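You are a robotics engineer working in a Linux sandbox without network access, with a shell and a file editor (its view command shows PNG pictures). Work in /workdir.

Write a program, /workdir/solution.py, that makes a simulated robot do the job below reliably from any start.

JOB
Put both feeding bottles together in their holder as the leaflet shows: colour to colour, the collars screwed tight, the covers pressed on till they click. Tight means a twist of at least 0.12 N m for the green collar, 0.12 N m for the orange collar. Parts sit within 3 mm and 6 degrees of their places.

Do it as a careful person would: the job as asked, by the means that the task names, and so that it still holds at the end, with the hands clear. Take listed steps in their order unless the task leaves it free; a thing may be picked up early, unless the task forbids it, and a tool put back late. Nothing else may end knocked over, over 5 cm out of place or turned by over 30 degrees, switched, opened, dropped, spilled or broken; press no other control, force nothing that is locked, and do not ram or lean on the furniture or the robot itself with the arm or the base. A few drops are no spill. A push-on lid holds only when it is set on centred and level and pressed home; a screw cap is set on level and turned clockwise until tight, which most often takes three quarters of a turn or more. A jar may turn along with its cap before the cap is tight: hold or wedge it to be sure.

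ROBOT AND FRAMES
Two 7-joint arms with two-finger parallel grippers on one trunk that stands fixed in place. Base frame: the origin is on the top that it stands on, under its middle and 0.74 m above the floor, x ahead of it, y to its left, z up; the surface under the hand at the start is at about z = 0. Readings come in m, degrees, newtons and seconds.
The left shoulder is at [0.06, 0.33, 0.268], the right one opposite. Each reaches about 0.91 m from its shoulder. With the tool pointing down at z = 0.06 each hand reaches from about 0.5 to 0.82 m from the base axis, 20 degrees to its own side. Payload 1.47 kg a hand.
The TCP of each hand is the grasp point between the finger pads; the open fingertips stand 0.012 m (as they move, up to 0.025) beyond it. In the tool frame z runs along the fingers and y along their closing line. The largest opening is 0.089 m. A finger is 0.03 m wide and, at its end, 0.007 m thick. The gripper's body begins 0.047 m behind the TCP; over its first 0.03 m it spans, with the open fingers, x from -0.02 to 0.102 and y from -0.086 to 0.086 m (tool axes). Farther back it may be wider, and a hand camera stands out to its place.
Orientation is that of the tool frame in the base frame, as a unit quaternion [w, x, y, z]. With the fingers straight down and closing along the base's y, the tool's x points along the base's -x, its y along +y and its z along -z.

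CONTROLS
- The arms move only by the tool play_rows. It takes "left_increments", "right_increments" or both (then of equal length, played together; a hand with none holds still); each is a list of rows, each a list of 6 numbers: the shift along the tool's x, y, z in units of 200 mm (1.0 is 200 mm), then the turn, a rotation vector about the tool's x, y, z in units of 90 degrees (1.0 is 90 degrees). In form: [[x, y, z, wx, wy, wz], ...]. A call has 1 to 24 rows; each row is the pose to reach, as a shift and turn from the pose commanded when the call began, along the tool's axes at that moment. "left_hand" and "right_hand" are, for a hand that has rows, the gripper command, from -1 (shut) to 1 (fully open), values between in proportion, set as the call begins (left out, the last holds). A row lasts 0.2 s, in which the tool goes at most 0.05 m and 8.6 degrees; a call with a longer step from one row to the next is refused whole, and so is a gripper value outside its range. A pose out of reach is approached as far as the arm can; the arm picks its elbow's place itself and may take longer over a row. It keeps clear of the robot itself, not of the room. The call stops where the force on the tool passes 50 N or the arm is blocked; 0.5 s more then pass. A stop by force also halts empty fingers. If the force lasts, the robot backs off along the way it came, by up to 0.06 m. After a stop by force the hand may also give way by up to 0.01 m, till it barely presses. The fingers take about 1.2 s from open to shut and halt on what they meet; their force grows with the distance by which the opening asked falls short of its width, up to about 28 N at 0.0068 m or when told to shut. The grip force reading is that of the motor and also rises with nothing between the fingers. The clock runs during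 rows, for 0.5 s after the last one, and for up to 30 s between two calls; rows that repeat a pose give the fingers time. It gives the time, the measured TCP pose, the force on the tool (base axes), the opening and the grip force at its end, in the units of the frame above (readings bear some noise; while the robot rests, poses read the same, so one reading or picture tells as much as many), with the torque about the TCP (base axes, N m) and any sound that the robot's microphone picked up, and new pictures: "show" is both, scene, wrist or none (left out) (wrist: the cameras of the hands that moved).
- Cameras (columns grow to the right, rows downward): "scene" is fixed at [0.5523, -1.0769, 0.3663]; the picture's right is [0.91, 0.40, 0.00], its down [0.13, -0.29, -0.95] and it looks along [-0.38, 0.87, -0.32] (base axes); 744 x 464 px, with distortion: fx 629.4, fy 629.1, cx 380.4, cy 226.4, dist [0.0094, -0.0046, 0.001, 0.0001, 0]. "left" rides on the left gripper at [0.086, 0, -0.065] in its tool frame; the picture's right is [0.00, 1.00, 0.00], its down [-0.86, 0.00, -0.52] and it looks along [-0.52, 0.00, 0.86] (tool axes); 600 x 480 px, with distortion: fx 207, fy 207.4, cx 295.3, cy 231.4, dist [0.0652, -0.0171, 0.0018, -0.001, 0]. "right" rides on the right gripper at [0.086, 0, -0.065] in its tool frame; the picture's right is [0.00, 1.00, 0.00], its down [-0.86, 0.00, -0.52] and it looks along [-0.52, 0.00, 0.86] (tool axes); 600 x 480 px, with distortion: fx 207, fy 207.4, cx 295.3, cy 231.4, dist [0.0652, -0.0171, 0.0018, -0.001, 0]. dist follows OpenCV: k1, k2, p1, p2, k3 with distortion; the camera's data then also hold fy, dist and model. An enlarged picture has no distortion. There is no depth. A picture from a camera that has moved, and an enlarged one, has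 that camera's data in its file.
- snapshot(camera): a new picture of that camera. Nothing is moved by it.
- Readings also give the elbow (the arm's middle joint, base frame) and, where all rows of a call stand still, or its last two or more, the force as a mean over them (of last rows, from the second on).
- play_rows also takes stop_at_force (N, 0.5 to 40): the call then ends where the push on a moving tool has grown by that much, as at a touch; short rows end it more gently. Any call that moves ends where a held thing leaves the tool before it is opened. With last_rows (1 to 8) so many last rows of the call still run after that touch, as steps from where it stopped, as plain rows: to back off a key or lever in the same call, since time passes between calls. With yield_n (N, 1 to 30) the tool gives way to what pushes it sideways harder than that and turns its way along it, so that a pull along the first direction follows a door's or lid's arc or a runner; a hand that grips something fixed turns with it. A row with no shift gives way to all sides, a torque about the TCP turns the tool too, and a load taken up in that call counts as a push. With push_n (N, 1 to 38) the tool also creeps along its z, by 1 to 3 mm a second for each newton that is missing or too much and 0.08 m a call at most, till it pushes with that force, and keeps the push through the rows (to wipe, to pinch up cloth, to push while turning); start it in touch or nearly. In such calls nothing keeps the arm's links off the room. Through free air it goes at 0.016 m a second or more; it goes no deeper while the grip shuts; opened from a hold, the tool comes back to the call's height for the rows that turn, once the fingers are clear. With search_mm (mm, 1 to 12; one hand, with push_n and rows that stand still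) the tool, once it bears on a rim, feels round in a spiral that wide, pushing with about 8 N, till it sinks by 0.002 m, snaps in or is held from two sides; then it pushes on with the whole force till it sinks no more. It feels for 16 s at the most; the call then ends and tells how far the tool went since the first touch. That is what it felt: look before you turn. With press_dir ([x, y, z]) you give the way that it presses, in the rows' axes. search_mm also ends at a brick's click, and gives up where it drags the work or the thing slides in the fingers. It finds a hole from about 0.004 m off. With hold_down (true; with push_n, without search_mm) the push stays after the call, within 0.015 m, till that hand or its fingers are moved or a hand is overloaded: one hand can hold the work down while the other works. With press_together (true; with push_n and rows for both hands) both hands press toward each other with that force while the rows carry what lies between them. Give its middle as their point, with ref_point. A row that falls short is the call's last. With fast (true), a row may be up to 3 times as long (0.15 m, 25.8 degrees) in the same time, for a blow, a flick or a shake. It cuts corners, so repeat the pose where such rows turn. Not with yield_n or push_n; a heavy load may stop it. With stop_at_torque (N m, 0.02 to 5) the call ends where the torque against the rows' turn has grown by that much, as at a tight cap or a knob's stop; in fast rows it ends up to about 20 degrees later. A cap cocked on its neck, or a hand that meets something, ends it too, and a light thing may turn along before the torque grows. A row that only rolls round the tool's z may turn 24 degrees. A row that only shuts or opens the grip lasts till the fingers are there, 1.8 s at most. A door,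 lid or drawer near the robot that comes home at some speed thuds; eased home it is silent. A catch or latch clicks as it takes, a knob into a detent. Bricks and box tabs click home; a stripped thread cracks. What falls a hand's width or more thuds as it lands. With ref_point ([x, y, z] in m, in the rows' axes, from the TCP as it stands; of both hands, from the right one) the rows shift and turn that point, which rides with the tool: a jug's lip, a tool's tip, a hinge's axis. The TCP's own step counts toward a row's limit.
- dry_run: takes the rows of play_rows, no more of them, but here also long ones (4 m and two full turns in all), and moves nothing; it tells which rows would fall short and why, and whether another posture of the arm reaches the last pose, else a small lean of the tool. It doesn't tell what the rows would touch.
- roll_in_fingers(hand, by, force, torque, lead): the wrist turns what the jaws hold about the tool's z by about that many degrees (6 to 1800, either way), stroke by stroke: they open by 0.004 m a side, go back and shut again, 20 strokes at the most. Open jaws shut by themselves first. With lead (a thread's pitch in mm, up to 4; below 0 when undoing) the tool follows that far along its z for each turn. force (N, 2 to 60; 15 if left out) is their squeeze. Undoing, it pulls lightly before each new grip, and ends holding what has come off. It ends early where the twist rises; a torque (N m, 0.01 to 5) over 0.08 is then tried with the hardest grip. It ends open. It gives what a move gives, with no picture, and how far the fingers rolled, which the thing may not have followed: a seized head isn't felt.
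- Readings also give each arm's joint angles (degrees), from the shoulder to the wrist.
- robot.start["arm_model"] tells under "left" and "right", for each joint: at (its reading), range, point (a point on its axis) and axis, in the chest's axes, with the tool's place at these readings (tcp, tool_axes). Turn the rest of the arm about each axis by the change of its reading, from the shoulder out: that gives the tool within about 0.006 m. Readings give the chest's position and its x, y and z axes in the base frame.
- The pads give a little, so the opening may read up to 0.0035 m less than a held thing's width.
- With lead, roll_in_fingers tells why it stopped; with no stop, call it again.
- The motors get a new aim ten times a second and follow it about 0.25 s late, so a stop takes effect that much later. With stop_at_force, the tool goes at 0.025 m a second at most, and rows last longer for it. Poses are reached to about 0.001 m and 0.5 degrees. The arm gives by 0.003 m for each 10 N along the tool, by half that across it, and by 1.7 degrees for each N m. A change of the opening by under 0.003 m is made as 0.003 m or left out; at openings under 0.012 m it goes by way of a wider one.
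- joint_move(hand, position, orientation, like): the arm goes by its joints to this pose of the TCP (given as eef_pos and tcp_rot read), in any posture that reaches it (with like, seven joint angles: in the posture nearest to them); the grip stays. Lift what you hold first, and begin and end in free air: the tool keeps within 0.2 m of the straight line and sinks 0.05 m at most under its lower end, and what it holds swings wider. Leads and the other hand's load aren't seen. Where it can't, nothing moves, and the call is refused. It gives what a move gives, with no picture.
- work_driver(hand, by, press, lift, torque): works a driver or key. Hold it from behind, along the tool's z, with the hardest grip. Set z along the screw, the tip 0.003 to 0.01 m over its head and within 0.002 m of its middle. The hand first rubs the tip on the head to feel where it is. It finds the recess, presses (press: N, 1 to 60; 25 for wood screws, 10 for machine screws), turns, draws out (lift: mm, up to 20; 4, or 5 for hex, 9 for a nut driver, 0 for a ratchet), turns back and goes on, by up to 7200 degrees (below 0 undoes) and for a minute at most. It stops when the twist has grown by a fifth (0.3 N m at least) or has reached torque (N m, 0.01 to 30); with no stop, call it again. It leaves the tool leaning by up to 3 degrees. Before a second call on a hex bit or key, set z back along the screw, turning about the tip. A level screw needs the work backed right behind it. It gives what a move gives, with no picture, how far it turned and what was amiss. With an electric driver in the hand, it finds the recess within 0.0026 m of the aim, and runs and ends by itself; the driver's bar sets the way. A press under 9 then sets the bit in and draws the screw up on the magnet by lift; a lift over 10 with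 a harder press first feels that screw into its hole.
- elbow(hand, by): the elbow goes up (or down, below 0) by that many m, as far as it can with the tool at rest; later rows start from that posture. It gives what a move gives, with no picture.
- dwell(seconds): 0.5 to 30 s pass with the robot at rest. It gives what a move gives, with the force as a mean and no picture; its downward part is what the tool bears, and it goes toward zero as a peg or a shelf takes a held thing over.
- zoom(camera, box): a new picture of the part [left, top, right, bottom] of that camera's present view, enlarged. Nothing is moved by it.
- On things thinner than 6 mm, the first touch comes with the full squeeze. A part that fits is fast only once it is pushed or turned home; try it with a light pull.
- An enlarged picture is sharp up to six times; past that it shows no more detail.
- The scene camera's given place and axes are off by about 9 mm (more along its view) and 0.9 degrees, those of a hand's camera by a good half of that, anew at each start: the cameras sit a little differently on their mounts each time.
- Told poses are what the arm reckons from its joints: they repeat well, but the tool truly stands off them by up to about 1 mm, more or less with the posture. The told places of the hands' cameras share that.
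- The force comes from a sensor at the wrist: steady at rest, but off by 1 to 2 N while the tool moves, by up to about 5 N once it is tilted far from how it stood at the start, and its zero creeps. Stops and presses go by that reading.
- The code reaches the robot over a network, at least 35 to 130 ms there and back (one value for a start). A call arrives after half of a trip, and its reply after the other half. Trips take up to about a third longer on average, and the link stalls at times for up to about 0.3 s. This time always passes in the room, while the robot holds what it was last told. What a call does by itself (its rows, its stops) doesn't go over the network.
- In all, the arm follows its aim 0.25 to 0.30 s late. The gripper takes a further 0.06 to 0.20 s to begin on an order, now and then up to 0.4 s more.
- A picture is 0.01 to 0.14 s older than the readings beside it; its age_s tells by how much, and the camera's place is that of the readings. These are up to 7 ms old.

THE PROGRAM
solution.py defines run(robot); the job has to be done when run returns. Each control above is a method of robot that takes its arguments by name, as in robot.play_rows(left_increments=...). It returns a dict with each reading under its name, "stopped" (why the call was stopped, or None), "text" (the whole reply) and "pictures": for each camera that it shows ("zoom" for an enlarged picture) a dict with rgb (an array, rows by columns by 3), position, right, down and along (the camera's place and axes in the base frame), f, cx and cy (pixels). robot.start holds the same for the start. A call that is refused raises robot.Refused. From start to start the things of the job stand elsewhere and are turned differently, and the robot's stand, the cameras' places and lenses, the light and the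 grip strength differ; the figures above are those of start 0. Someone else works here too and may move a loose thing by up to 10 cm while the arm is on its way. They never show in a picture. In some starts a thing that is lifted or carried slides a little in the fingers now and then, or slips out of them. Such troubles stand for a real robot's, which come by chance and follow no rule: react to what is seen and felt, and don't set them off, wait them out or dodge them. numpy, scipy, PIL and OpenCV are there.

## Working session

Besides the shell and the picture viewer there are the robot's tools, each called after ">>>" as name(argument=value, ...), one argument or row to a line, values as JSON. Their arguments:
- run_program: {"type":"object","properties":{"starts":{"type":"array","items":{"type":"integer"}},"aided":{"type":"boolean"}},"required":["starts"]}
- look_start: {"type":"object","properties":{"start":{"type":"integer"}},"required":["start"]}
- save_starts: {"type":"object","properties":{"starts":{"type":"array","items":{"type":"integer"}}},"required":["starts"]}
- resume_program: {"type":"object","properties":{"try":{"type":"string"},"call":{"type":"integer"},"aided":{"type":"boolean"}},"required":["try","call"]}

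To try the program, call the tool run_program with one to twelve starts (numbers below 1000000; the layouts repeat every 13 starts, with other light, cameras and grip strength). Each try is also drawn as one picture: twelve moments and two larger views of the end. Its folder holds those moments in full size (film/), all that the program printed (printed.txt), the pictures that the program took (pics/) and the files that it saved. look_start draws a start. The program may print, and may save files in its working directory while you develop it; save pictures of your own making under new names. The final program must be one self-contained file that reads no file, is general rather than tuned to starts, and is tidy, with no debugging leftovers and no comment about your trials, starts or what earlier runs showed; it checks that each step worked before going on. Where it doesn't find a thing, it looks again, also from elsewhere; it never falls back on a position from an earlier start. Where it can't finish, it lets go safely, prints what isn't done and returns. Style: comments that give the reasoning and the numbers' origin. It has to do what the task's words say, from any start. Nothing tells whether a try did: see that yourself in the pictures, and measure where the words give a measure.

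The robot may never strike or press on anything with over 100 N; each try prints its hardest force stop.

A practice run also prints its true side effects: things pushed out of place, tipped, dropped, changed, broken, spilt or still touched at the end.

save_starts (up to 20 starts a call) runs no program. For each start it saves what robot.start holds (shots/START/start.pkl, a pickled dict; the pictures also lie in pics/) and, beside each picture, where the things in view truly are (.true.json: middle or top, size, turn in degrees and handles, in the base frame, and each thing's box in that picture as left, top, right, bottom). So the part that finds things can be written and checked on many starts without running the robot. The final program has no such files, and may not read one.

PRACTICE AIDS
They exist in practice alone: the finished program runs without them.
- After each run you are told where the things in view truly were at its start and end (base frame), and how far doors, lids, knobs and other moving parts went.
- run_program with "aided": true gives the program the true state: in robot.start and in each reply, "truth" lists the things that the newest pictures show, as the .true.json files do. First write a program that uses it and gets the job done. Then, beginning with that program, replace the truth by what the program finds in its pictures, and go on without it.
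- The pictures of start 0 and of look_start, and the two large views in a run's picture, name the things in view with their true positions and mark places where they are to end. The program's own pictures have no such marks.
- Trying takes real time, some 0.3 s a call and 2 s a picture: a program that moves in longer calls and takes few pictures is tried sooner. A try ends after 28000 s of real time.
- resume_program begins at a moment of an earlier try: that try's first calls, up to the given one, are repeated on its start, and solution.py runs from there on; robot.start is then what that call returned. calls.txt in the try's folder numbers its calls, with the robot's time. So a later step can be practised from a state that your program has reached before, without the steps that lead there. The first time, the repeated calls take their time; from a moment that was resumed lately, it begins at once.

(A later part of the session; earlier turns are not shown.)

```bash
        best = (scores - 5 * np.abs(slides)).argmax()
        # Between flat pads a part can only shift in their plane and swing about the line they close on.
        pivot, line = pose_of((kind.tips + 0.008) * UP), np.arange(-0.014, 0.0141, 0.001)
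        shifts = np.array([(x, 0, z) for x in line for z in line]) @ pose[:3, :3].T
        tries = []
        for swing in range(-24, 25, 4):
            swung = pose @ pivot @ tipped(swing) @ np.linalg.inv(pivot)
            found = edge_score([view], self.outline, swung, shifts, 0.7 * MM) - 3 * np.linalg.norm(shifts, axis=1)
            tries.append((found.max() - abs(swing) / 300, pose_of(shifts[found.argmax()]) @ swung))
        free = fit_edges([view], self.outline, max(tries, key=lambda item: item[0])[1], [0.003, 0.001, 0.003, 1, 4, 0])
        free_score = edge_score([view], self.outline, free)[0]
        if max(free_score, scores[best]) < SEEN / 2:
            raise Trouble(f"the {self.held} is not in the fingers as it was")
        if scores[best] > 0.8 * free_score:
            self.hold = raised(self.hold, slides[best] * (abs(slides[best]) > 0.0006))
        else:
            self.hold = np.linalg.inv(free) @ view.tool
            # One picture fixes a long part's pose well enough, but not a short one's.
            self.exact = kind in (BOTTLES, VENTS)
        return slides[best], scores[best], difference(pose, free), free_score

    def put(self, part):
        """Sets the held part in its place and lets go."""
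        kind, below = part.kind, self.room.stack(part.colour)
        yaw = self.seat_yaw(part, self.hold)
        if yaw is None:
            self.exact = False
            return
        seat, wait = self.seat_of(part)
        self.travel(raised(hand_at(seat, yaw, self.hold), wait))
        self.measure(below[-1])
        self.check_hold()
        if not self.exact:
            return
        seat = self.seat_of(part)[0]
        goal = hand_at(seat, yaw, self.seat_hold(part, self.hold))
        # The slow stretch begins just over where the part first comes close to what is below.
        guarded = {BOTTLES: 0.031, VENTS: 0.02, TEATS: 0.014, COLLARS: 0.018, COVERS: 0.012}[kind]
        short = self.lower(raised(goal, -0.0005), guarded, 14 if kind is BOTTLES else 5, 3 if kind is BOTTLES else 2)
        if short > 0.0035:
            self.arm.move([raised(self.arm.pose(), wait - short)], length=0.025)
            self.exact = kind is VENTS
            raise Trouble(f"the {part} caught {short / MM:.0f} mm above its seat")
        self.let_go(0.016, part.solid.height - kind.tips + 0.02)
        part.pose, part.placed = pose_of(seat), True
        try:
            if self.measure(part, 0.006) > 0.0025:
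                raise Trouble(f"the {part} does not sit right")
        except Trouble:
            part.pose, part.placed = None, False
            self.room.move_stack(part.colour, seat)
            raise

    def let_go(self, wider, rise):
        part = self.held
        self.arm.grip(min(max(self.arm.opening, 0.0265) + wider, OPEN))
        self.held, part.astray = None, True
        self.arm.move([raised(self.arm.pose(), max(rise, 0.04))], length=0.025)

    # ------------------------------------------------------------ parts that have fallen over

    def resting(self, part, hold, tilt):
        """The hold's pose over a spot of table on which the part, so tilted, just touches; None if the hand cannot."""
        lowest = apply(tipped(tilt), part.solid.skin)[:, 2].min()
        pose = raised(tipped(tilt) @ hold, -lowest)
        lift = max(0.003 - apply(pose, hand_points(2 * part.solid.radius + 0.02))[:, 2].min(), 0)
        # Beyond 60 degrees of lean the wrist comes down among the things on the table.
        return raised(pose, lift) if lift < 0.008 and -pose[2, 2] > 0.49 else None

    def standing_up(self, part, hold):
        """The pose for setting the part on its foot, as nearly upright as the hold allows, or None."""
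        tilts = sorted(range(-part.kind.topples, part.kind.topples + 1, 2), key=abs) if part.kind is not VENTS else ()
        return next((pose for pose in (self.resting(part, hold, tilt) for tilt in tilts) if pose is not None), None)

    def lying_down(self, part, hold):
        poses = [self.resting(part, hold, sign * part.kind.lying) for sign in (-1, 1)]
        return next((pose for pose in poses if pose is not None), None)

    def grasps_of_fallen(self, part, pose):
        """Ways to take a part that lies so, best first, as (cost, tool pose, hold, whether it can be righted)."""
        kind, tilt, side = part.kind, tilt_of(pose), bearing(pose[:3, 2])
        if tilt > 172:
            frames = [(yaw, 180, 0) for yaw in range(0, 360, 20)]
        else:
            # The pads close across the axis. Taken askew, a part turns between them as they close.
            frames = [(side + back + skew, sign * tilt, abs(skew)) for back, sign in ((0, 1), (180, -1))
                      for skew in (0, 15, -15, 30, -30)]
        waist, grasps = apply(pose, kind.waist * UP), []
        for yaw, signed, skew in frames:
            frame = pose_of(waist, turn(yaw * UP)) @ tipped(signed) @ pose_of(-kind.waist * UP)
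            for lean in range(-48, 43, 6):
                hold = kind.hold(lean - signed) if tilt < 30 else kind.side_hold(lean - signed)
                lowest = apply(frame @ hold, hand_points(2 * part.solid.radius)[:12])[:, 2].min()
                if lowest < -0.002:
                    continue
                tool = raised(frame @ hold, max(0.003 - lowest, 0))
                hold = np.linalg.inv(frame) @ tool
                rights = 0 <= lean - signed <= 52 if kind is VENTS else self.standing_up(part, hold) is not None
                if rights or self.lying_down(part, hold) is not None:
                    cost = self.cost_of(tool, 0.1, 2 * part.solid.radius + 0.014, waist, [part], 0.002)
                    if cost is not None:
                        # A hold that stands the part up with little tilt left is worth a stronger lean.
                        steep = max(abs(wrap(lean - signed)) - 36, 0) / 12 if rights else 10
                        grasps.append((cost + abs(lean) / 30 + skew / 10 + steep, tool, hold, rights))
        return sorted(grasps, key=lambda grasp: grasp[0])

    def pick_fallen(self, part):
        grasps = self.grasps_of_fallen(part, part.pose)
        righting, plain = ([grasp for grasp in grasps if grasp[3] == wanted] for wanted in (True, False))
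        for _, tool, hold, rights in righting[:25] + plain[:40]:
            if self.can_reach(tool, 0.1):
                break
        else:
            raise Trouble(f"no way to take the fallen {part}")
        self.travel(raised(tool, 0.1), 2 * part.solid.radius + 0.014)
        if self.lower(tool, 2 * part.solid.radius + 0.005, 6) > 0.005:
            raise Trouble(f"the fingers met something at the fallen {part}")
        self.hold = hold @ np.linalg.inv(tool) @ self.arm.pose()
        self.close_on(part, 0.0265 if part.kind is TEATS and tilt_of(part.pose) < 30 else 2 * part.solid.radius)
        # A vent tube cannot stand, so it goes from here straight into its bottle.
        self.exact = rights and part.kind is VENTS
        if self.exact:
            view = self.look_in_hand()
            pose = fit_edges([view], part.solid, view.tool @ np.linalg.inv(self.hold), [0.003, 0.003, 0.003, 3, 3, 0])
            self.hold, self.outline = np.linalg.inv(pose) @ view.tool, Outline(view, part.solid, pose)

    def free_spots(self):
        """Bare spots of table where the arm moves freely, the roomy and near ones first."""
        bare = self.survey.likeness([("table", 0, 0, 44, 1)], 0)
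        spots = []
        for spot in (BASE + r * heading(a) for r in np.arange(0.22, 0.56, 0.04) for a in range(-48, 100, 8)):
            cell = tuple(np.round((spot[:2] - GRID[0, 0]) / CELL).astype(int))
            room = self.room.clearance(np.array([spot + 0.1 * UP, spot]))
            if bare[cell] > 0.85 and room > 0.045:
                spots.append((apart(spot, self.arm.pose()[:3, 3]) - 3 * min(room, 0.11), spot))
        return [spot for _, spot in sorted(spots, key=lambda item: item[0])]

    def set_down(self, part):
        """Stands the held part on a free spot; where the hold does not allow that, lays it there ready for it."""
        pose = self.standing_up(part, self.hold)
        stands = pose is not None
        pose = pose if stands else self.lying_down(part, self.hold)
        if pose is None:
            raise Trouble(f"the {part} cannot be set down as it is held")
        pose = pose_of(-at_height(apply(pose @ np.linalg.inv(self.hold), part.solid.height / 2 * UP), 0)) @ pose
        opening, options = 2 * part.solid.radius + 0.02, []
        for rank, spot in enumerate(self.free_spots()[:12]):
            for yaw in bearing(spot - BASE) + np.arange(-120, 121, 30):
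                tool = hand_at(spot, yaw, pose)
                cost = self.cost_of(tool, 0.1, opening, spot, [], 0.01)
                if cost is not None and self.room.clearance(apply(tool @ np.linalg.inv(self.hold), part.solid.skin)) > 0.02:
                    options.append((cost + rank / 10, tool))
        for _, tool in sorted(options, key=lambda option: option[0])[:30]:
            if self.can_reach(tool, 0.1) and (stands or any(
                    grasp[3] and self.can_reach(grasp[1], 0.1)
                    for grasp in self.grasps_of_fallen(part, tool @ np.linalg.inv(self.hold))[:3])):
                break
        else:
            raise Trouble(f"no free spot for the {part}")
        self.travel(raised(tool, 0.035))
        self.lower(raised(tool, -0.002), 0.02, 4)
        left = apply(self.arm.pose() @ np.linalg.inv(self.hold), part.kind.anchors[-1] * UP)
        self.let_go(0.024, 0.1)
        if not self.inspect(part, left):
            raise Trouble(f"the {part} is not where it was set down")
E
python3 - <<'E'
s=open('/workdir/src/g_fasten.py').read()
s=s[:s.index("    # ------------------------------------------------------------ the whole")]
s=s.replace('''
    # ------------------------------------------------------------ screwing and pressing
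''','''

# ---------------------------------------------------------------- screwing and pressing

class Fitter(Handler):
    """Fastens the parts that have been set on."""
''').rstrip()+'\n'
open('/workdir/src/h_fasten.py','w').write(s)
E
rm src/g_fasten.py
cat > src/i_run.py <<'E'


# ---------------------------------------------------------------- the job

class Job(Fitter):
    def prepare(self):
        """Finds the things and calibrates the camera, looking again from elsewhere if need be."""
        self.park_left_arm()
        for attempt in range(4):
            try:
                self.look_round(12 * attempt)
                collars = [self.room.parts[COLLARS, colour] for colour in COLOURS]
                collars = [collar for collar in collars if collar.pose is not None]
                if not collars or self.room.parts[SOCKETS, "green"].pose is None:
                    raise Trouble("the holder or the collars are not to be seen")
                # The hand can circle the collar that is farthest from the arm's foot best.
                return self.calibrate_camera(max(collars, key=lambda collar: apart(collar.position, BASE)))
            except Trouble as trouble:
                last = trouble
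        raise last

    def advance(self, part):
        """Does the next thing that brings the part nearer to its place."""
        if self.held:
            return self.put(part) if self.exact else self.set_down(part)
        if part.pose is None:
            self.search_for(part)
        seat = self.seat_of(part)[0]
        if tilt_of(part.pose) > 0:
            self.pick_fallen(part)
        elif apart(part.position, seat) < 0.003 and abs(part.position[2] - seat[2]) < 0.003:
            part.pose, part.placed = pose_of(at_height(part.position, seat[2])), True
        else:
            self.pick_standing(part)

    def recover(self, part, trouble, count):
        """Gets the hand clear after a step went wrong, and looks at how things stand now."""
        if self.held and (isinstance(trouble, Dropped) or self.arm.opening < part.kind.width - 0.008):
            self.held, part.astray = None, True
        if not self.held:
            self.arm.grip(min(max(self.arm.opening, 2 * part.solid.radius + 0.014), OPEN))
            if not part.placed and count > 1:
                part.astray = True
            if part.astray and not part.placed:
                part.pose = None
        elif not self.exact and count < 3:
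            return
        self.look_round(10 * (count % 3))

    def fit(self, part):
        """Brings one part into its place and fastens it, whatever happens on the way."""
        trouble, troubles = None, 0
        for _ in range(40):
            try:
                if trouble is not None:
                    failed, trouble = trouble, None
                    self.recover(part, failed, troubles)
                if not part.placed:
                    self.advance(part)
                    continue
                if part.kind is COLLARS:
                    self.screw(part)
                if part.kind is COVERS:
                    self.press(part)
                return
            except Trouble as new:
                trouble, troubles = new, troubles + 1
                if troubles > 10:
                    break
        raise Trouble(f"{part}: {trouble or 'it could not be brought into place'}")

    def work(self):
        self.prepare()
        for kind in STEPS:
            for colour in COLOURS:
                self.fit(self.room.parts[kind, colour])
        self.go_home()


def run(robot):
    Job(robot).work()
E
python3 - <<'E'
s=open('/workdir/dev/debug.py').read()
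a=s.index("def a_hand"); b=s.index("def a_find")
s=s[:a]+'''def true_in_tool(self, tag):
    p = self.arm.pose(); t = true_near((p @ np.linalg.inv(self.hold))[:3, 3], self.held.kind)
    return f"{tag} true-mine middle (tool) {apply(np.linalg.inv(p), np.array(t['centre'])) * 1e3 - apply(np.linalg.inv(self.hold), self.held.solid.height / 2 * UP) * 1e3} tilt {t['tilt']}" if t else ''
def a_hand(self, r):
    if r is None: return
    say(f"  hold pic{N['pic']} slide={r[0]*1e3:.1f} s={r[1]:.2f} free={r[2][0]*1e3} {r[2][1]} s={r[3]:.2f} exact={self.exact}", true_in_tool(self, ''))
_fa = fit_any_pose
def fit_any_pose(views, solid, anchors, point, hidden=None):
    t0 = time.process_time(); r = _fa(views, solid, anchors, point, hidden); N['any'] = (views, point, r, time.process_time() - t0); return r
def a_inspect(self, r, part, point):
    if r is None: return
    views, _, (pose, s), dt = N['any']
    if pose is None: return say('  inspect: nothing')
    mid = apply(pose, part.solid.height / 2 * UP); t = true_near(mid, part.kind)
    say(f"  inspect {part} pics{[v.n for v in views]} at {point*1e3} -> mid {mid*1e3} tilt {tilt_of(pose):.0f} to {bearing(pose[:3,2]):.0f} s={s:.2f} {dt:.0f}s", f"true {np.array(t['centre'])*1e3} tilt {t['tilt']}" if t else '')
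    for v in views: LOG.append(dict(vrec(v), what='inspect', kind=part.kind.name, colour=part.colour, point=point, fit=pose, score=s, others=[(o.kind.name, o.pose) for o in self.room.standing([part])], leaflet=self.room.leaflet))
'''+s[b:]
s=s.replace("'missing', [str(m) for m in r or []])","'missing', [str(m) for m in self.room.parts.values() if m.pose is None])")
s=s.replace("for p in self.room.standing()]","for p in self.room.standing() if not p.placed or p.kind is SOCKETS]")
s=s.replace("views=[vrec(v) for v in views]))","views=[vrec(v) for v in views], parts=[(o.kind.name, o.colour, o.pose, o.placed) for o in self.room.parts.values()]))")
s=s.replace("def a_cal(self, r)","def a_cal(self, r, c)").replace("('fit_in_hand', a_hand)","('check_hold', a_hand), ('inspect', a_inspect)")
s=s.replace("('pick', 'put', 'screw', 'press', 'survey', 'go_home') + tuple(x for x in ('recover', 'stand_up', 'give_up') if hasattr(Job, x))","('pick_standing', 'pick_fallen', 'put', 'set_down', 'screw', 'press', 'look_round', 'search_for')")
s=s.replace('''    r = _call(self, control, **k)
''','''    try: r = _call(self, control, **k)
    except Dropped:
        say(f"    #{N['call']} t={self.state['clock']} DROP at p={self.pose()[:3,3]*1e3} w={self.opening*1e3:.1f} heard={self.state.get('heard')}"); raise
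''')
s=s.replace("    views, p0, q, s = N['fit']\n","    views, p0, q, s = N['fit']\n    if views[0].n != N['pic']: return\n")
s=s.replace("    tr = [l for l in TXT if 'TROUBLE' in l]","    tr = [l.replace('the ', '').replace(' of ', ' ') for l in TXT if 'TROUBLE' in l]")
open('/workdir/dev/debug.py','w').write(s)
E
dev/build.sh; python3 -m pyflakes solution.py 2>&1 | head; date
```

```text
1621 solution.py
python3.13: No module named pyflakes
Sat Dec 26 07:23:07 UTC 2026
```

>>> run_program(
  starts=[40,42,44],
  aided=true,
)

```text
start 40: the program ran to its end; ended at 669 s after 547 calls; force stops 0; side effects: none; picture: runs/019_start40/film.png
truly, at the start (base frame, m): bottle holder middle [0.248, -0.311, 0.017], turned -31.0 degrees; green feeding bottle middle [0.279, -0.12, 0.056], turned -61.0 degrees; vent tube middle [0.372, -0.203, 0.059], turned -57.0 degrees; teat middle [0.111, -0.173, 0.021], turned -55.0 degrees; orange feeding bottle middle [0.437, -0.434, 0.056], turned -44.0 degrees; vent tube middle [0.411, -0.261, 0.059], turned -57.0 degrees; teat middle [0.247, -0.487, 0.021], turned -78.0 degrees; green collar middle [0.017, -0.119, 0.011], turned 68.0 degrees; green teat cover middle [0.173, -0.112, 0.023], turned 51.0 degrees; orange collar middle [0.355, -0.527, 0.011], turned 43.0 degrees; orange teat cover middle [0.534, -0.492, 0.023], turned 82.0 degrees; feeding bottle leaflet middle [0.458, -0.049, 0.133], turned -47.0 degrees; drying stand middle [0.391, -0.232, 0.022], turned -57.0 degrees
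truly, at the end (base frame, m): bottle holder middle [0.248, -0.311, 0.017], turned -31.0 degrees; green feeding bottle middle [0.201, -0.283, 0.064], turned -69.0 degrees; vent tube middle [0.201, -0.283, 0.083], turned -5.0 degrees; teat middle [0.201, -0.283, 0.144], turned -114.0 degrees; orange feeding bottle middle [0.294, -0.339, 0.064], turned -31.0 degrees; vent tube middle [0.294, -0.339, 0.083], turned -70.0 degrees; teat middle [0.247, -0.487, 0.021], turned -78.0 degrees; green collar middle [0.017, -0.119, 0.011], turned 68.0 degrees; green teat cover middle [0.173, -0.112, 0.023], turned 51.0 degrees; orange collar middle [0.355, -0.527, 0.011], turned 43.0 degrees; orange teat cover middle [0.534, -0.492, 0.023], turned 82.0 degrees
EXC Trouble('teat of the green bottle: the teat of the green bottle is nowhere to be seen')
calls 547 pics 158 cpu 276s troubles: ['teat green bottle caught 4 mm above its seat', 'part slipped out fingers', 'teat green bottle is nowhere to be seen', 'teat green bottle is nowhere to be seen', 'teat green bottle is nowhere to be seen', 'teat green bottle is nowhere to be seen', 'teat green bottle is nowhere to be seen', 'teat green bottle is nowhere to be seen']

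start 42: the program ran to its end; ended at 2235 s after 1362 calls; force stops 0; side effects: none; picture: runs/019_start42/film.png
truly, at the start (base frame, m): bottle holder middle [0.221, -0.289, 0.017], turned -42.0 degrees; green feeding bottle middle [0.283, -0.13, 0.056], turned -53.0 degrees; vent tube middle [0.338, -0.194, 0.059], turned -56.0 degrees; teat middle [0.141, -0.13, 0.021], turned -14.0 degrees; orange feeding bottle middle [0.463, -0.355, 0.056], turned -83.0 degrees; vent tube middle [0.377, -0.252, 0.059], turned -56.0 degrees; teat middle [0.292, -0.52, 0.021], turned -25.0 degrees; green teat cover middle [0.163, -0.049, 0.023], turned 46.0 degrees; orange collar middle [0.387, -0.59, 0.011], turned 32.0 degrees; orange teat cover middle [0.477, -0.511, 0.023], turned 69.0 degrees; feeding bottle leaflet middle [0.54, -0.14, 0.133], turned -51.0 degrees; drying stand middle [0.358, -0.223, 0.022], turned -56.0 degrees
truly, at the end (base frame, m): bottle holder middle [0.224, -0.275, 0.017], turned -55.0 degrees; green feeding bottle middle [0.192, -0.229, 0.064], turned 16.0 degrees; vent tube middle [0.192, -0.229, 0.083], turned 31.0 degrees; teat middle [0.192, -0.228, 0.144], turned -14.0 degrees; orange feeding bottle middle [0.256, -0.32, 0.064], turned -86.0 degrees; vent tube middle [0.256, -0.32, 0.083], turned -90.0 degrees; teat middle [0.255, -0.32, 0.144], turned 4.0 degrees; green collar middle [0.192, -0.229, 0.121], turned 166.0 degrees; green teat cover middle [0.163, -0.049, 0.023], turned 46.0 degrees; orange collar middle [0.387, -0.59, 0.011], turned 32.0 degrees; orange teat cover middle [0.477, -0.511, 0.023], turned 69.0 degrees; drying stand middle [0.358, -0.223, 0.022], turned -57.0 degrees; feeding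 bottle leaflet middle [0.54, -0.14, 0.133], turned -51.0 degrees
EXC Trouble('green collar: the green collar does not get tight')
calls 1362 pics 128 cpu 177s troubles: ['teat green bottle caught 7 mm above its seat', 'teat orange bottle caught 6 mm above its seat', 'arm did not arrive (out reach)', 'green collar does not get tight', 'arm did not arrive (out reach)', 'green collar does not get tight', 'arm did not arrive (out reach)', 'green collar does not get tight']

start 44: the program did not end by itself; ended at 257 s after 198 calls; force stops 0; side effects: wj teat green is still touched; picture: runs/019_start44/film.png
truly, at the start (base frame, m): bottle holder middle [0.248, -0.306, 0.017], turned -65.0 degrees; green feeding bottle middle [0.251, -0.084, 0.056], turned -33.0 degrees; vent tube middle [0.33, -0.141, 0.059], turned -50.0 degrees; teat middle [0.083, -0.212, 0.021], turned -45.0 degrees; orange feeding bottle middle [0.447, -0.278, 0.056], turned -53.0 degrees; vent tube middle [0.375, -0.195, 0.059], turned -50.0 degrees; teat middle [0.34, -0.504, 0.021], turned -45.0 degrees; green teat cover middle [0.141, -0.051, 0.023], turned 18.0 degrees; orange collar middle [0.447, -0.424, 0.011], turned 44.0 degrees; orange teat cover middle [0.519, -0.502, 0.023], turned 57.0 degrees; feeding bottle leaflet middle [0.429, -0.022, 0.133], turned -45.0 degrees; drying stand middle [0.353, -0.168, 0.022], turned -50.0 degrees
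truly, at the end (base frame, m): bottle holder middle [0.248, -0.306, 0.017], turned -65.0 degrees; green feeding bottle middle [0.225, -0.257, 0.064], turned -31.0 degrees; vent tube middle [0.225, -0.258, 0.083], turned -14.0 degrees; teat middle [0.224, -0.258, 0.199], turned -106.0 degrees; orange feeding bottle middle [0.272, -0.356, 0.064], turned -68.0 degrees; vent tube middle [0.272, -0.356, 0.083], turned -84.0 degrees; teat middle [0.34, -0.504, 0.021], turned -45.0 degrees; green collar middle [-0.036, -0.234, 0.011], turned 7.0 degrees; green teat cover middle [0.141, -0.051, 0.023], turned 18.0 degrees; orange collar middle [0.447, -0.424, 0.011], turned 44.0 degrees; orange teat cover middle [0.519, -0.502, 0.023], turned 57.0 degrees; drying stand middle [0.353, -0.168, 0.022], turned -50.0 degrees; feeding bottle leaflet middle [0.429, -0.022, 0.133], turned -45.0 degrees
```

```bash
cd /workdir; ls; wc -l src/*.py; cat dev/build.sh; cat dev/debug.py; ls runs | tail
```

```text
dev
out
pics
runs
shots
solution.py
src
start0
  144 src/a_geometry.py
  199 src/b_vision.py
  194 src/c_search.py
  159 src/d_arm.py
  133 src/e_room.py
  250 src/f_look.py
  268 src/g_handle.py
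  105 src/h_fasten.py
   81 src/i_run.py
 1533 total
#!/bin/bash
cd /workdir; cat src/[a-z]_*.py > solution.py
[ "$1" = final ] || cat dev/debug.py >> solution.py
python3 -c "exec(open('solution.py').read())" && wc -l solution.py


# ======== development wrapper (not in the final file)
import pickle, time, traceback
LOG = []; TXT = []; N = dict(call=0, pic=0, truth=[], depth=0)
np.set_printoptions(precision=1, suppress=True, linewidth=200)
def say(*a): TXT.append(' '.join(str(x) for x in a))
def true_near(p, kind=None):
    c = [(np.linalg.norm(np.array([*t['centre'][:2], t['foot_top_z'][0]]) - p), i) for i, t in enumerate(N['truth'])
         if kind is None or t['name'].endswith(kind.name.replace('socket', 'holder'))]
    return N['truth'][min(c)[1]] if c else None
def true_off(p, kind):
    t = true_near(p, kind)
    if t is None: return ''
    q = np.array([*t['centre'][:2], t['foot_top_z'][0]])
    if kind is SOCKETS: q = min((q + g * 0.055 * heading(t['yaw']) for g in (-1, 1)), key=lambda x: apart(x, p))
    return f"err={(p - q) * 1e3} tilt={t['tilt']}"
_call = Arm.call
def call(self, control, **k):
    N['call'] += 1
    try: r = _call(self, control, **k)
    except Dropped:
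        say(f"    #{N['call']} t={self.state['clock']} DROP at p={self.pose()[:3,3]*1e3} w={self.opening*1e3:.1f} heard={self.state.get('heard')}"); raise
    if r.get('truth'): N['truth'] = r['truth']
    for c in r.get('pictures', {}).values(): N['pic'] += 1; c['n'] = N['pic']
    if control not in ('dry_run', 'zoom', 'snapshot'):
        p = self.pose(); o = {a: (np.round(b, 2).tolist() if a != 'right_increments' else len(b)) for a, b in k.items() if a in ('right_increments', 'right_hand', 'push_n', 'stop_at_force')}
        ex = [l[:110] for l in r['text'].split('\n') if not l.startswith(('left_', 'right_', 'clock', 'chest')) and 'joints allow' not in l]
        say(f"    #{N['call']} t={r['clock']} {list(o.values())} p={p[:3,3]*1e3} tw={wrap(bearing(p[:3,0])-bearing(p[:3,3]-BASE)):.0f} ln={180-tilt_of(p):.1f} F={r['right_ft_force']} T={r['right_wrist_torque'][2]} w={r['right_width']*1e3:.1f} g={r['right_grip_force']}", ex or '')
    elif control == 'dry_run' and 'fall short' in r['text']: say(f"    #{N['call']} dry:", r['text'][r['text'].find('fall short'):][10:130])
    return r
Arm.call = call
_vi = View.__init__
def vi(self, picture, error, opening): _vi(self, picture, error, opening); self.n = picture.get('n')
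View.__init__ = vi
def vrec(v): return dict(n=v.n, error=v.error, opening=v.opening, call=N['call'], truth=N['truth'])
_fs = fit_standing
def fit_standing(views, solid, position, reach, hidden=None):
    q, s = _fs(views, solid, position, reach, hidden); N['fit'] = (views, position, q, s); return q, s
def wrap_method(name, after=None):
    f = getattr(Job, name)
    def g(self, *a, **k):
        if after is None: say(f"{name} {' '.join(str(x) for x in a if isinstance(x, (Part, str)))} #{N['call']}")
        r = None
        try:
            r = f(self, *a, **k); return r
        except Trouble as t:
            if not getattr(t, 'said', 0): say('  TROUBLE', t); t.said = 1
            raise
        finally:
            if after: after(self, r, *a)
    setattr(Job, name, g)
def a_measure(self, r, part, *a):
    views, p0, q, s = N['fit']
    if views[0].n != N['pic']: return
    say(f"  measure {part} pic{views[0].n} moved={(q-p0)[:2]*1e3} score={s:.2f}", true_off(q, part.kind))
    LOG.append(dict(vrec(views[0]), what='measure', kind=part.kind.name, colour=part.colour, placed=part.placed, p0=p0, q=q, score=s))
def true_in_tool(self, tag):
    p = self.arm.pose(); t = true_near((p @ np.linalg.inv(self.hold))[:3, 3], self.held.kind)
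    return f"{tag} true-mine middle (tool) {apply(np.linalg.inv(p), np.array(t['centre'])) * 1e3 - apply(np.linalg.inv(self.hold), self.held.solid.height / 2 * UP) * 1e3} tilt {t['tilt']}" if t else ''
def a_hand(self, r):
    if r is None: return
    say(f"  hold pic{N['pic']} slide={r[0]*1e3:.1f} s={r[1]:.2f} free={r[2][0]*1e3} {r[2][1]} s={r[3]:.2f} exact={self.exact}", true_in_tool(self, ''))
_fa = fit_any_pose
def fit_any_pose(views, solid, anchors, point, hidden=None):
    t0 = time.process_time(); r = _fa(views, solid, anchors, point, hidden); N['any'] = (views, point, r, time.process_time() - t0); return r
def a_inspect(self, r, part, point):
    if r is None: return
    views, _, (pose, s), dt = N['any']
    if pose is None: return say('  inspect: nothing')
    mid = apply(pose, part.solid.height / 2 * UP); t = true_near(mid, part.kind)
    say(f"  inspect {part} pics{[v.n for v in views]} at {point*1e3} -> mid {mid*1e3} tilt {tilt_of(pose):.0f} to {bearing(pose[:3,2]):.0f} s={s:.2f} {dt:.0f}s", f"true {np.array(t['centre'])*1e3} tilt {t['tilt']}" if t else '')
    for v in views: LOG.append(dict(vrec(v), what='inspect', kind=part.kind.name, colour=part.colour, point=point, fit=pose, score=s, others=[(o.kind.name, o.pose) for o in self.room.standing([part])], leaflet=self.room.leaflet))
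def a_find(self, r, views):
    say('  found', [f"{p.kind.name[:3]}{p.colour[0]} {np.round(p.position[:2]*1e3).astype(int).tolist()}" for p in self.room.standing() if not p.placed or p.kind is SOCKETS], 'missing', [str(m) for m in self.room.parts.values() if m.pose is None])
    LOG.append(dict(what='survey', views=[vrec(v) for v in views], parts=[(o.kind.name, o.colour, o.pose, o.placed) for o in self.room.parts.values()]))
def a_cal(self, r, c): say('  camera', self.arm.camera_error[:3, 3] * 1e3, np.round(difference(np.eye(4), self.arm.camera_error)[1], 2).tolist())
for n_, a_ in (('measure', a_measure), ('check_hold', a_hand), ('inspect', a_inspect), ('find_all', a_find), ('calibrate_camera', a_cal)): wrap_method(n_, a_)
for n_ in ('pick_standing', 'pick_fallen', 'put', 'set_down', 'screw', 'press', 'look_round', 'search_for'): wrap_method(n_)
_run = run
def run(robot):
    t0 = time.process_time()
    try: _run(robot)
    except Exception as e:
        say(traceback.format_exc()[-900:]); print('EXC', repr(e)[:200])
    tr = [l.replace('the ', '').replace(' of ', ' ') for l in TXT if 'TROUBLE' in l]
    print(f"calls {N['call']} pics {N['pic']} cpu {time.process_time()-t0:.0f}s troubles:", [l[10:90] for l in tr][:8])
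    open('log.txt', 'w').write('\n'.join(TXT) + '\n'); pickle.dump(LOG, open('log.pkl', 'wb'))
016_start40
016_start42
017_start40
017_start42
018_start40
018_start42
018_start44
019_start40
019_start42
019_start44
```

```bash
cd /workdir; cat src/a_geometry.py src/b_vision.py
```

```text
import cv2
import numpy as np
from scipy.optimize import least_squares
from scipy.spatial.transform import Rotation

MM = 1e-3
UP = np.array([0.0, 0.0, 1.0])


# ---------------------------------------------------------------- geometry
# A pose is a 4 x 4 matrix; lengths are in metres and angles in degrees.

def pose_of(position, rotation=np.eye(3)):
    pose = np.eye(4)
    pose[:3, :3], pose[:3, 3] = rotation, position
    return pose


def turn(axis_times_degrees):
    return Rotation.from_rotvec(axis_times_degrees, degrees=True).as_matrix()


def apply(pose, points):
    return points @ pose[:3, :3].T + pose[:3, 3]


def at_height(position, z):
    return np.array([position[0], position[1], z])


def heading(degrees):
    return np.array([np.cos(np.radians(degrees)), np.sin(np.radians(degrees)), 0.0])


def bearing(vector):
    return np.degrees(np.arctan2(vector[1], vector[0]))


def apart(a, b):
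    """Distance on the table's plane."""
    return float(np.hypot(a[0] - b[0], a[1] - b[1]))


def wrap(degrees):
    return (degrees + 180) % 360 - 180


def tilt_of(pose):
    return np.degrees(np.arccos(np.clip(pose[2, 2], -1, 1)))


def ramp(value, low, high):
    return np.clip((value - low) / (high - low), 0, 1)


def unit(vectors):
    return vectors / np.maximum(np.linalg.norm(vectors, axis=-1, keepdims=True), 1e-12)


def ray_hits_box(eye, points, low, high):
    """Whether the way from the eye to each point leads through an axis-aligned box."""
    way = points - eye
    way = np.where(np.abs(way) < 1e-9, 1e-9, way)
    a, b = (np.asarray(low) - eye) / way, (np.asarray(high) - eye) / way
    enter, leave = np.minimum(a, b).max(-1), np.maximum(a, b).min(-1)
    return (enter < leave) & (enter < 1) & (leave > 0)


def fingertip(opening):
    """How far the fingertips stand beyond the TCP: they swing on 55 mm links, hinged 9 mm off the pad."""
    def drop(w):
        return np.sqrt(0.055 ** 2 - (w / 2 - 0.009) ** 2)
    return 0.012 + drop(opening) - drop(0.089)


class Solid:
    """A round part. Profile and rings are (radius, height) in mm; rings are edges seen inside its outline."""

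    def __init__(self, profile, rings=(), above=-1.0):
        self.profile = np.array(profile, float) * MM
        self.rings = np.array(rings, float).reshape(-1, 2) * MM
        self.radius, self.height = self.profile.max(0)
        self.above = above * MM
        self.skin = np.array([r * heading(a) + z * UP for r, z in self.profile for a in range(0, 360, 30)])

    def upper(self, above):
        """The same part where only what lies above that height (mm) is in sight."""
        return Solid(self.profile / MM, self.rings / MM, above)

    def edges(self, eye):
        """Points on the edges seen from the eye and each edge's direction, all in the part's frame."""
        reach, side = np.hypot(eye[0], eye[1]), np.arctan2(eye[1], eye[0])
        points, directions, outline = [], [], []

        def add(r, z, angle, direction, on_outline):
            points.append(np.c_[r * np.cos(angle), r * np.sin(angle), z + 0 * angle])
            directions.append(direction)
            outline.append(np.full(len(angle), on_outline))

        for circles, on_outline in ((self.profile, True), (self.rings, False)):
            for r, z in circles:
                angle = side + np.linspace(0, 2 * np.pi, int(r / (0.3 * MM)) + 4, endpoint=False)
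                add(r, z, angle, np.c_[-np.sin(angle), np.cos(angle), 0 * angle], on_outline)
        # Along a wall the outline runs where the line of sight grazes it.
        for (r0, z0), (r1, z1) in zip(self.profile, self.profile[1:]):
            count = int((z1 - z0) / (2 * MM))
            if count:
                slope = (r1 - r0) / (z1 - z0)
                cosine = (r0 + slope * (eye[2] - z0)) / max(reach, 1e-6)
                share = (np.arange(count) + 0.5) / count
                for sign in (-1, 1) if abs(cosine) < 1 else ():
                    angle = np.full(count, side + sign * np.arccos(cosine))
                    add(r0 + share * (r1 - r0), z0 + share * (z1 - z0), angle,
                        np.c_[slope * np.cos(angle), slope * np.sin(angle), np.ones(count)], True)
        points, directions, outline = map(np.concatenate, (points, directions, outline))
        # A ring must have none of the part before it, an outline none before or behind it.
        steps = np.geomspace(0.7 * MM, 0.11, 36)
        steps = np.r_[steps, -steps]
        line = points[:, None] + steps[:, None] * unit(eye - points)[:, None]
        wall = np.interp(line[..., 2], self.profile[:, 1], self.profile[:, 0], left=0, right=0)
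        inside = np.hypot(line[..., 0], line[..., 1]) < wall - 0.05 * MM
        keep = ~inside[:, steps > 0].any(1) & ~(outline & inside.any(1)) & (points[:, 2] > self.above)
        return points[keep], directions[keep]

    def hides(self, eye, points):
        """Whether the part stands between the eye and the points, all in the part's frame."""
        heights = np.linspace(0, self.height, int(self.height / (3 * MM)))
        way = points - eye
        share = (heights - eye[2]) / np.where(np.abs(way[:, 2:]) < 1e-9, 1e-9, way[:, 2:])
        off = np.hypot(eye[0] + share * way[:, :1], eye[1] + share * way[:, 1:2])
        wall = np.interp(heights, self.profile[:, 1], self.profile[:, 0]) + 1.5 * MM
        return ((off < wall) & (share > 0) & (share < 1)).any(1)


# The parts' sizes, measured in enlarged pictures.
BOTTLE = Solid([(23, 0), (26.1, 3.8), (26.1, 82.2), (18, 96.2), (18, 112.2)],
               rings=[(18, 112.2), (15.3, 112.2), (26.2, 7.9), (26.2, 17.4), (26.2, 74.2), (26.2, 81.9)])
VENT = Solid([(4, 0), (4, 62), (13.7, 80), (13.7, 87.9), (17.5, 88), (17.5, 91.1), (9, 91.2), (9, 99.5), (7.5, 101.1)],
             rings=[(2.9, 101.1), (7.5, 101.1), (17.5, 91.1)])
TEAT = Solid([(17.5, 0), (17.5, 2.6), (13.3, 2.7), (13.3, 13.3), (10.9, 19.5), (5.4, 25.4), (5, 31), (6.2, 36.1),
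              (3.7, 41.1)], rings=[(17.5, 2.6)])
COLLAR = Solid([(23.1, 0), (23.1, 16), (20.8, 16.1), (20.8, 22)], rings=[(14, 22), (19.5, 0)])
COVER = Solid([(24.8, 0), (24.8, 4), (24.3, 8), (20.8, 35), (14, 46)])
SOCKET = Solid([(32.6, 0), (32.6, 34.2)], rings=[(32.6, 34.2), (28.8, 34.2)], above=30)


# ---------------------------------------------------------------- pictures

# The hand camera's place in the tool frame, as the data sheet gives it.
MOUNT = pose_of([0.086, 0, -0.0642],
                Rotation.from_matrix(np.array([[0, 1, 0], [-0.856, 0, -0.517], [-0.517, 0, 0.856]]).T).as_matrix())


class View:
    """A picture of the hand camera. `error` is how the camera truly sits against its told place."""

    def __init__(self, picture, error, opening):
        self.rgb = np.asarray(picture["rgb"], np.float32)
        self.focal = np.array([picture["f"], picture.get("fy", picture["f"])])
        self.centre = np.array([picture["cx"], picture["cy"]])
        self.dist = picture.get("dist")
        axes = np.c_[picture["right"], picture["down"], picture["along"]]
        self.told = pose_of(picture["position"], Rotation.from_matrix(axes).as_matrix())
        self.tool = self.told @ np.linalg.inv(MOUNT)
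        self.error, self.opening = error, opening
        self.gradients = {}

    @property
    def camera(self):
        return self.told @ self.error

    def project(self, points):
        local = apply(np.linalg.inv(self.camera), points)
        xy = local[..., :2] / np.maximum(local[..., 2:], 1e-3)
        if self.dist is not None:
            k1, k2, p1, p2, _ = self.dist
            x, y = xy[..., 0], xy[..., 1]
            r2 = x * x + y * y
            # The lens model holds only inside the picture; past its corners it would fold back.
            scale = 1 + k1 * np.minimum(r2, 3.5) + k2 * np.minimum(r2, 3.5) ** 2
            xy = np.stack([x * scale + 2 * p1 * x * y + p2 * (r2 + 2 * x * x),
                           y * scale + 2 * p2 * x * y + p1 * (r2 + 2 * y * y)], -1)
        return xy * self.focal + self.centre

    def pixels_per_metre(self, point):
        return self.focal[0] / max(apply(np.linalg.inv(self.camera), point)[2], 0.03)

    def sees(self, points):
        """Whether the points lie in the picture and not behind the fingers or the gripper's body."""
        pixel = self.project(points)
        seen = ((pixel > 2) & (pixel < np.array(self.rgb.shape[1::-1]) - 3)).all(-1)
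        to_tool = np.linalg.inv(self.tool)
        eye, local = apply(to_tool, self.camera[:3, 3]), apply(to_tool, points)
        pad, tip = self.opening / 2 - 0.8 * MM, fingertip(self.opening) + 1 * MM
        for side in ([1, 1, 1], [1, -1, 1]):
            for low, high in (([-0.0155, pad, -0.03], [0.0155, pad + 0.009, tip]),
                              ([-0.0155, pad, -0.03], [0.0155, pad + 0.016, tip - 0.016]),
                              ([-0.02, pad, -0.1], [0.02, pad + 0.045, tip - 0.04]),
                              ([-0.04, 0, -0.2], [0.04, 0.06, -0.06])):
                seen &= ~ray_hits_box(eye * side, local * side, low, high)
        return seen

    def gradient(self, blur):
        """Colour gradients along columns and rows. The root evens out bright and dim light."""
        blur = round(max(blur, 0.8), 1)
        if blur not in self.gradients:
            smooth = cv2.GaussianBlur(np.sqrt(self.rgb / self.rgb.mean()), (0, 0), blur)
            self.gradients[blur] = [cv2.Sobel(smooth, cv2.CV_32F, *order) * blur / 8 for order in ((1, 0), (0, 1))]
        return self.gradients[blur]

    def contrast(self, pixels, normals, blur):
        """Edge strength at the pixels, across the given normals."""
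        by_column, by_row = (sample(image, pixels) for image in self.gradient(blur))
        return np.linalg.norm(by_column * normals[..., :1] + by_row * normals[..., 1:], axis=-1)


def sample(image, pixels):
    return cv2.remap(image, pixels.astype(np.float32), None, cv2.INTER_LINEAR)


EDGE = 0.02     # contrast of a faint but real edge; grain stays under half of it


def seen_edges(view, solid, pose, hidden=None):
    """The part's edge points that the view shows (part's frame), with their pixels and picture normals."""
    points, directions = solid.edges(apply(np.linalg.inv(pose), view.camera[:3, 3]))
    seen = view.sees(apply(pose, points))
    if hidden is not None:
        seen &= ~hidden(view.camera[:3, 3], apply(pose, points))
    points, directions = points[seen], directions[seen]
    pixels = view.project(apply(pose, points))
    along = unit(view.project(apply(pose, points + 0.2 * MM * directions)) - pixels)
    return points, pixels, along[:, ::-1] * [1, -1]


def match_edges(view, solid, pose, reach, hidden=None):
    """For each edge point the pixel of the nearest clear edge within reach, and a weight for it."""
    points, pixels, normals = seen_edges(view, solid, pose, hidden)
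    if not len(points):
        return points, pixels, normals, np.zeros(0)
    span = max(reach * view.pixels_per_metre(pose[:3, 3]), 2.0)
    steps = np.linspace(-span, span, 25)
    strength = view.contrast(pixels[:, None] + steps[:, None] * normals[:, None], normals[:, None], span / 5)
    left, middle, right = strength[:, :-2], strength[:, 1:-1], strength[:, 2:]
    merit = (middle >= left) * (middle > right) * np.sqrt(middle) * np.exp(-(steps[1:-1] / span) ** 2)
    best = np.arange(len(points)), merit.argmax(1)
    left, middle, right = left[best], middle[best], right[best]
    between = 0.5 * (right - left) / np.maximum(2 * middle - left - right, 1e-9)
    offset = steps[1:-1][best[1]] + np.clip(between, -0.5, 0.5) * (steps[1] - steps[0])
    return points, pixels + offset[:, None] * normals, normals, (merit[best] > 0) * ramp(middle, EDGE / 4, EDGE)


def edge_score(views, solid, pose, shifts=np.zeros((1, 3)), blur=0.4 * MM, hidden=None, most=1000):
    """How well the part's edges lie on the pictures' edges, for each shift of the part."""
    total, count = np.zeros(len(shifts)), 0
    for view in views:
        points, _, normals = seen_edges(view, solid, pose, hidden)
        points, normals = (values[::len(points) // most + 1] for values in (points, normals))
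        if len(points):
            pixels = view.project(apply(pose, points) + shifts[:, None])
            scale = blur * view.pixels_per_metre(pose[:3, 3])
            across = view.contrast(pixels, normals, scale)
            along = view.contrast(pixels, normals[:, ::-1] * [1, -1], scale)
            # Contrast along an edge speaks against it, so clutter earns nothing.
            total += ((across - along) / (across + along + EDGE)).sum(1)
            count += len(points)
    return total / max(count, 30)


def fit_edges(views, solid, pose, spread, hidden=None, reaches=(3, 2, 1.2, 0.8)):
    """The pose near the given one at which the edges fit best.

    spread: how far the part may be off, along (m) and about (degrees) the x, y, z of its present frame.
    """
    spread, start, change = np.array(spread, float), pose, np.zeros(6)

    def moved(by):
        return start @ pose_of(by[:3] * spread[:3], turn(by[3:] * spread[3:]))

    for reach in np.array(reaches) * MM:
        matches = [(view, view.pixels_per_metre(pose[:3, 3]), *match_edges(view, solid, pose, reach, hidden))
                   for view in views]

        def misfit(by):
            parts = [by * 0.3]
            for view, scale, points, pixels, normals, weights in matches:
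                off = ((view.project(apply(moved(by), points)) - pixels) * normals).sum(1)
                parts.append(weights * off / max(0.3 * reach * scale, 0.5))
            return np.concatenate(parts)

        change = least_squares(misfit, change, loss="cauchy", x_scale=1.0, max_nfev=8).x
        pose = moved(change)
    return pose


def fit_standing(views, solid, position, reach, hidden=None):
    """Where an upright part of known height stands within reach of the position, and its edge score."""
    step = max(reach / 10, 1 * MM)
    line = np.arange(-reach, reach + step / 2, step)
    shifts = np.array([(x, y, 0) for x in line for y in line if np.hypot(x, y) <= reach])
    pose = pose_of(position)
    pose[:3, 3] += shifts[edge_score(views, solid, pose, shifts, 0.6 * step, hidden).argmax()]
    pose = fit_edges(views, solid, pose, [0.005, 0.005, 0, 0, 0, 0], hidden)
    return pose[:3, 3], edge_score(views, solid, pose, hidden=hidden)[0]


def fit_any_pose(views, solid, anchors, point, hidden=None):
    """The pose and edge score of a part that may lie any way, with one of the anchors on its axis near the point."""
    line = np.arange(-0.015, 0.0151, 0.003)
    shifts = np.array([(x, y, z) for x in line for y in line for z in line if np.linalg.norm((x, y, z)) < 0.0165])
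    tries = []
    for tilt in range(0, 181, 15):
        for side in np.linspace(0, 360, max(round(24 * np.sin(np.radians(tilt))), 1), endpoint=False):
            for anchor in anchors:
                pose = pose_of(point, turn(side * UP) @ turn([0, tilt, 0])) @ pose_of(-anchor * UP)
                # Nothing reaches into the table.
                possible = shifts[shifts[:, 2] + apply(pose, solid.skin)[:, 2].min() > -0.006]
                if len(possible):
                    scores = edge_score(views, solid, pose, possible, 2 * MM, hidden, most=50)
                    tries.append((scores.max(), tilt, pose_of(possible[scores.argmax()]) @ pose))
    tries.sort(key=lambda item: -item[0])
    # Standing, lying and upside down can look much alike, so the best of each kind gets a closer fit.
    starts = [item for low, high in ((0, 1), (1, 50), (50, 130), (130, 181))
              for item in [item for item in tries if low <= item[1] < high][:6 if low == 50 else 2]]
    poses = [fit_edges(views, solid, pose, [0.01, 0.01, 0.01, 15, 15, 0], hidden, (6, 4, 3, 2, 1.2, 0.8))
             for _, _, pose in starts]
    scores = [edge_score(views, solid, pose, hidden=hidden)[0] for pose in poses]
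    return (poses[np.argmax(scores)], max(scores)) if poses else (None, 0)


class Outline:
    """The edges of a gripped part just as one picture shows them, squashed or not; stands in for its Solid."""

    def __init__(self, view, solid, pose):
        points, pixels, normals, weights = match_edges(view, solid, pose, 2 * MM)
        picture_axes = (pose[:3, :3].T @ view.camera[:3, :2]).T
        depth = apply(np.linalg.inv(view.camera) @ pose, points)[:, 2:]
        points = points + (pixels - view.project(apply(pose, points))) * depth / view.focal @ picture_axes
        self.points = points[weights > 0.7]
        self.directions = (normals[:, ::-1] * [-1, 1] @ picture_axes)[weights > 0.7]

    def edges(self, eye):
        return self.points, self.directions
```

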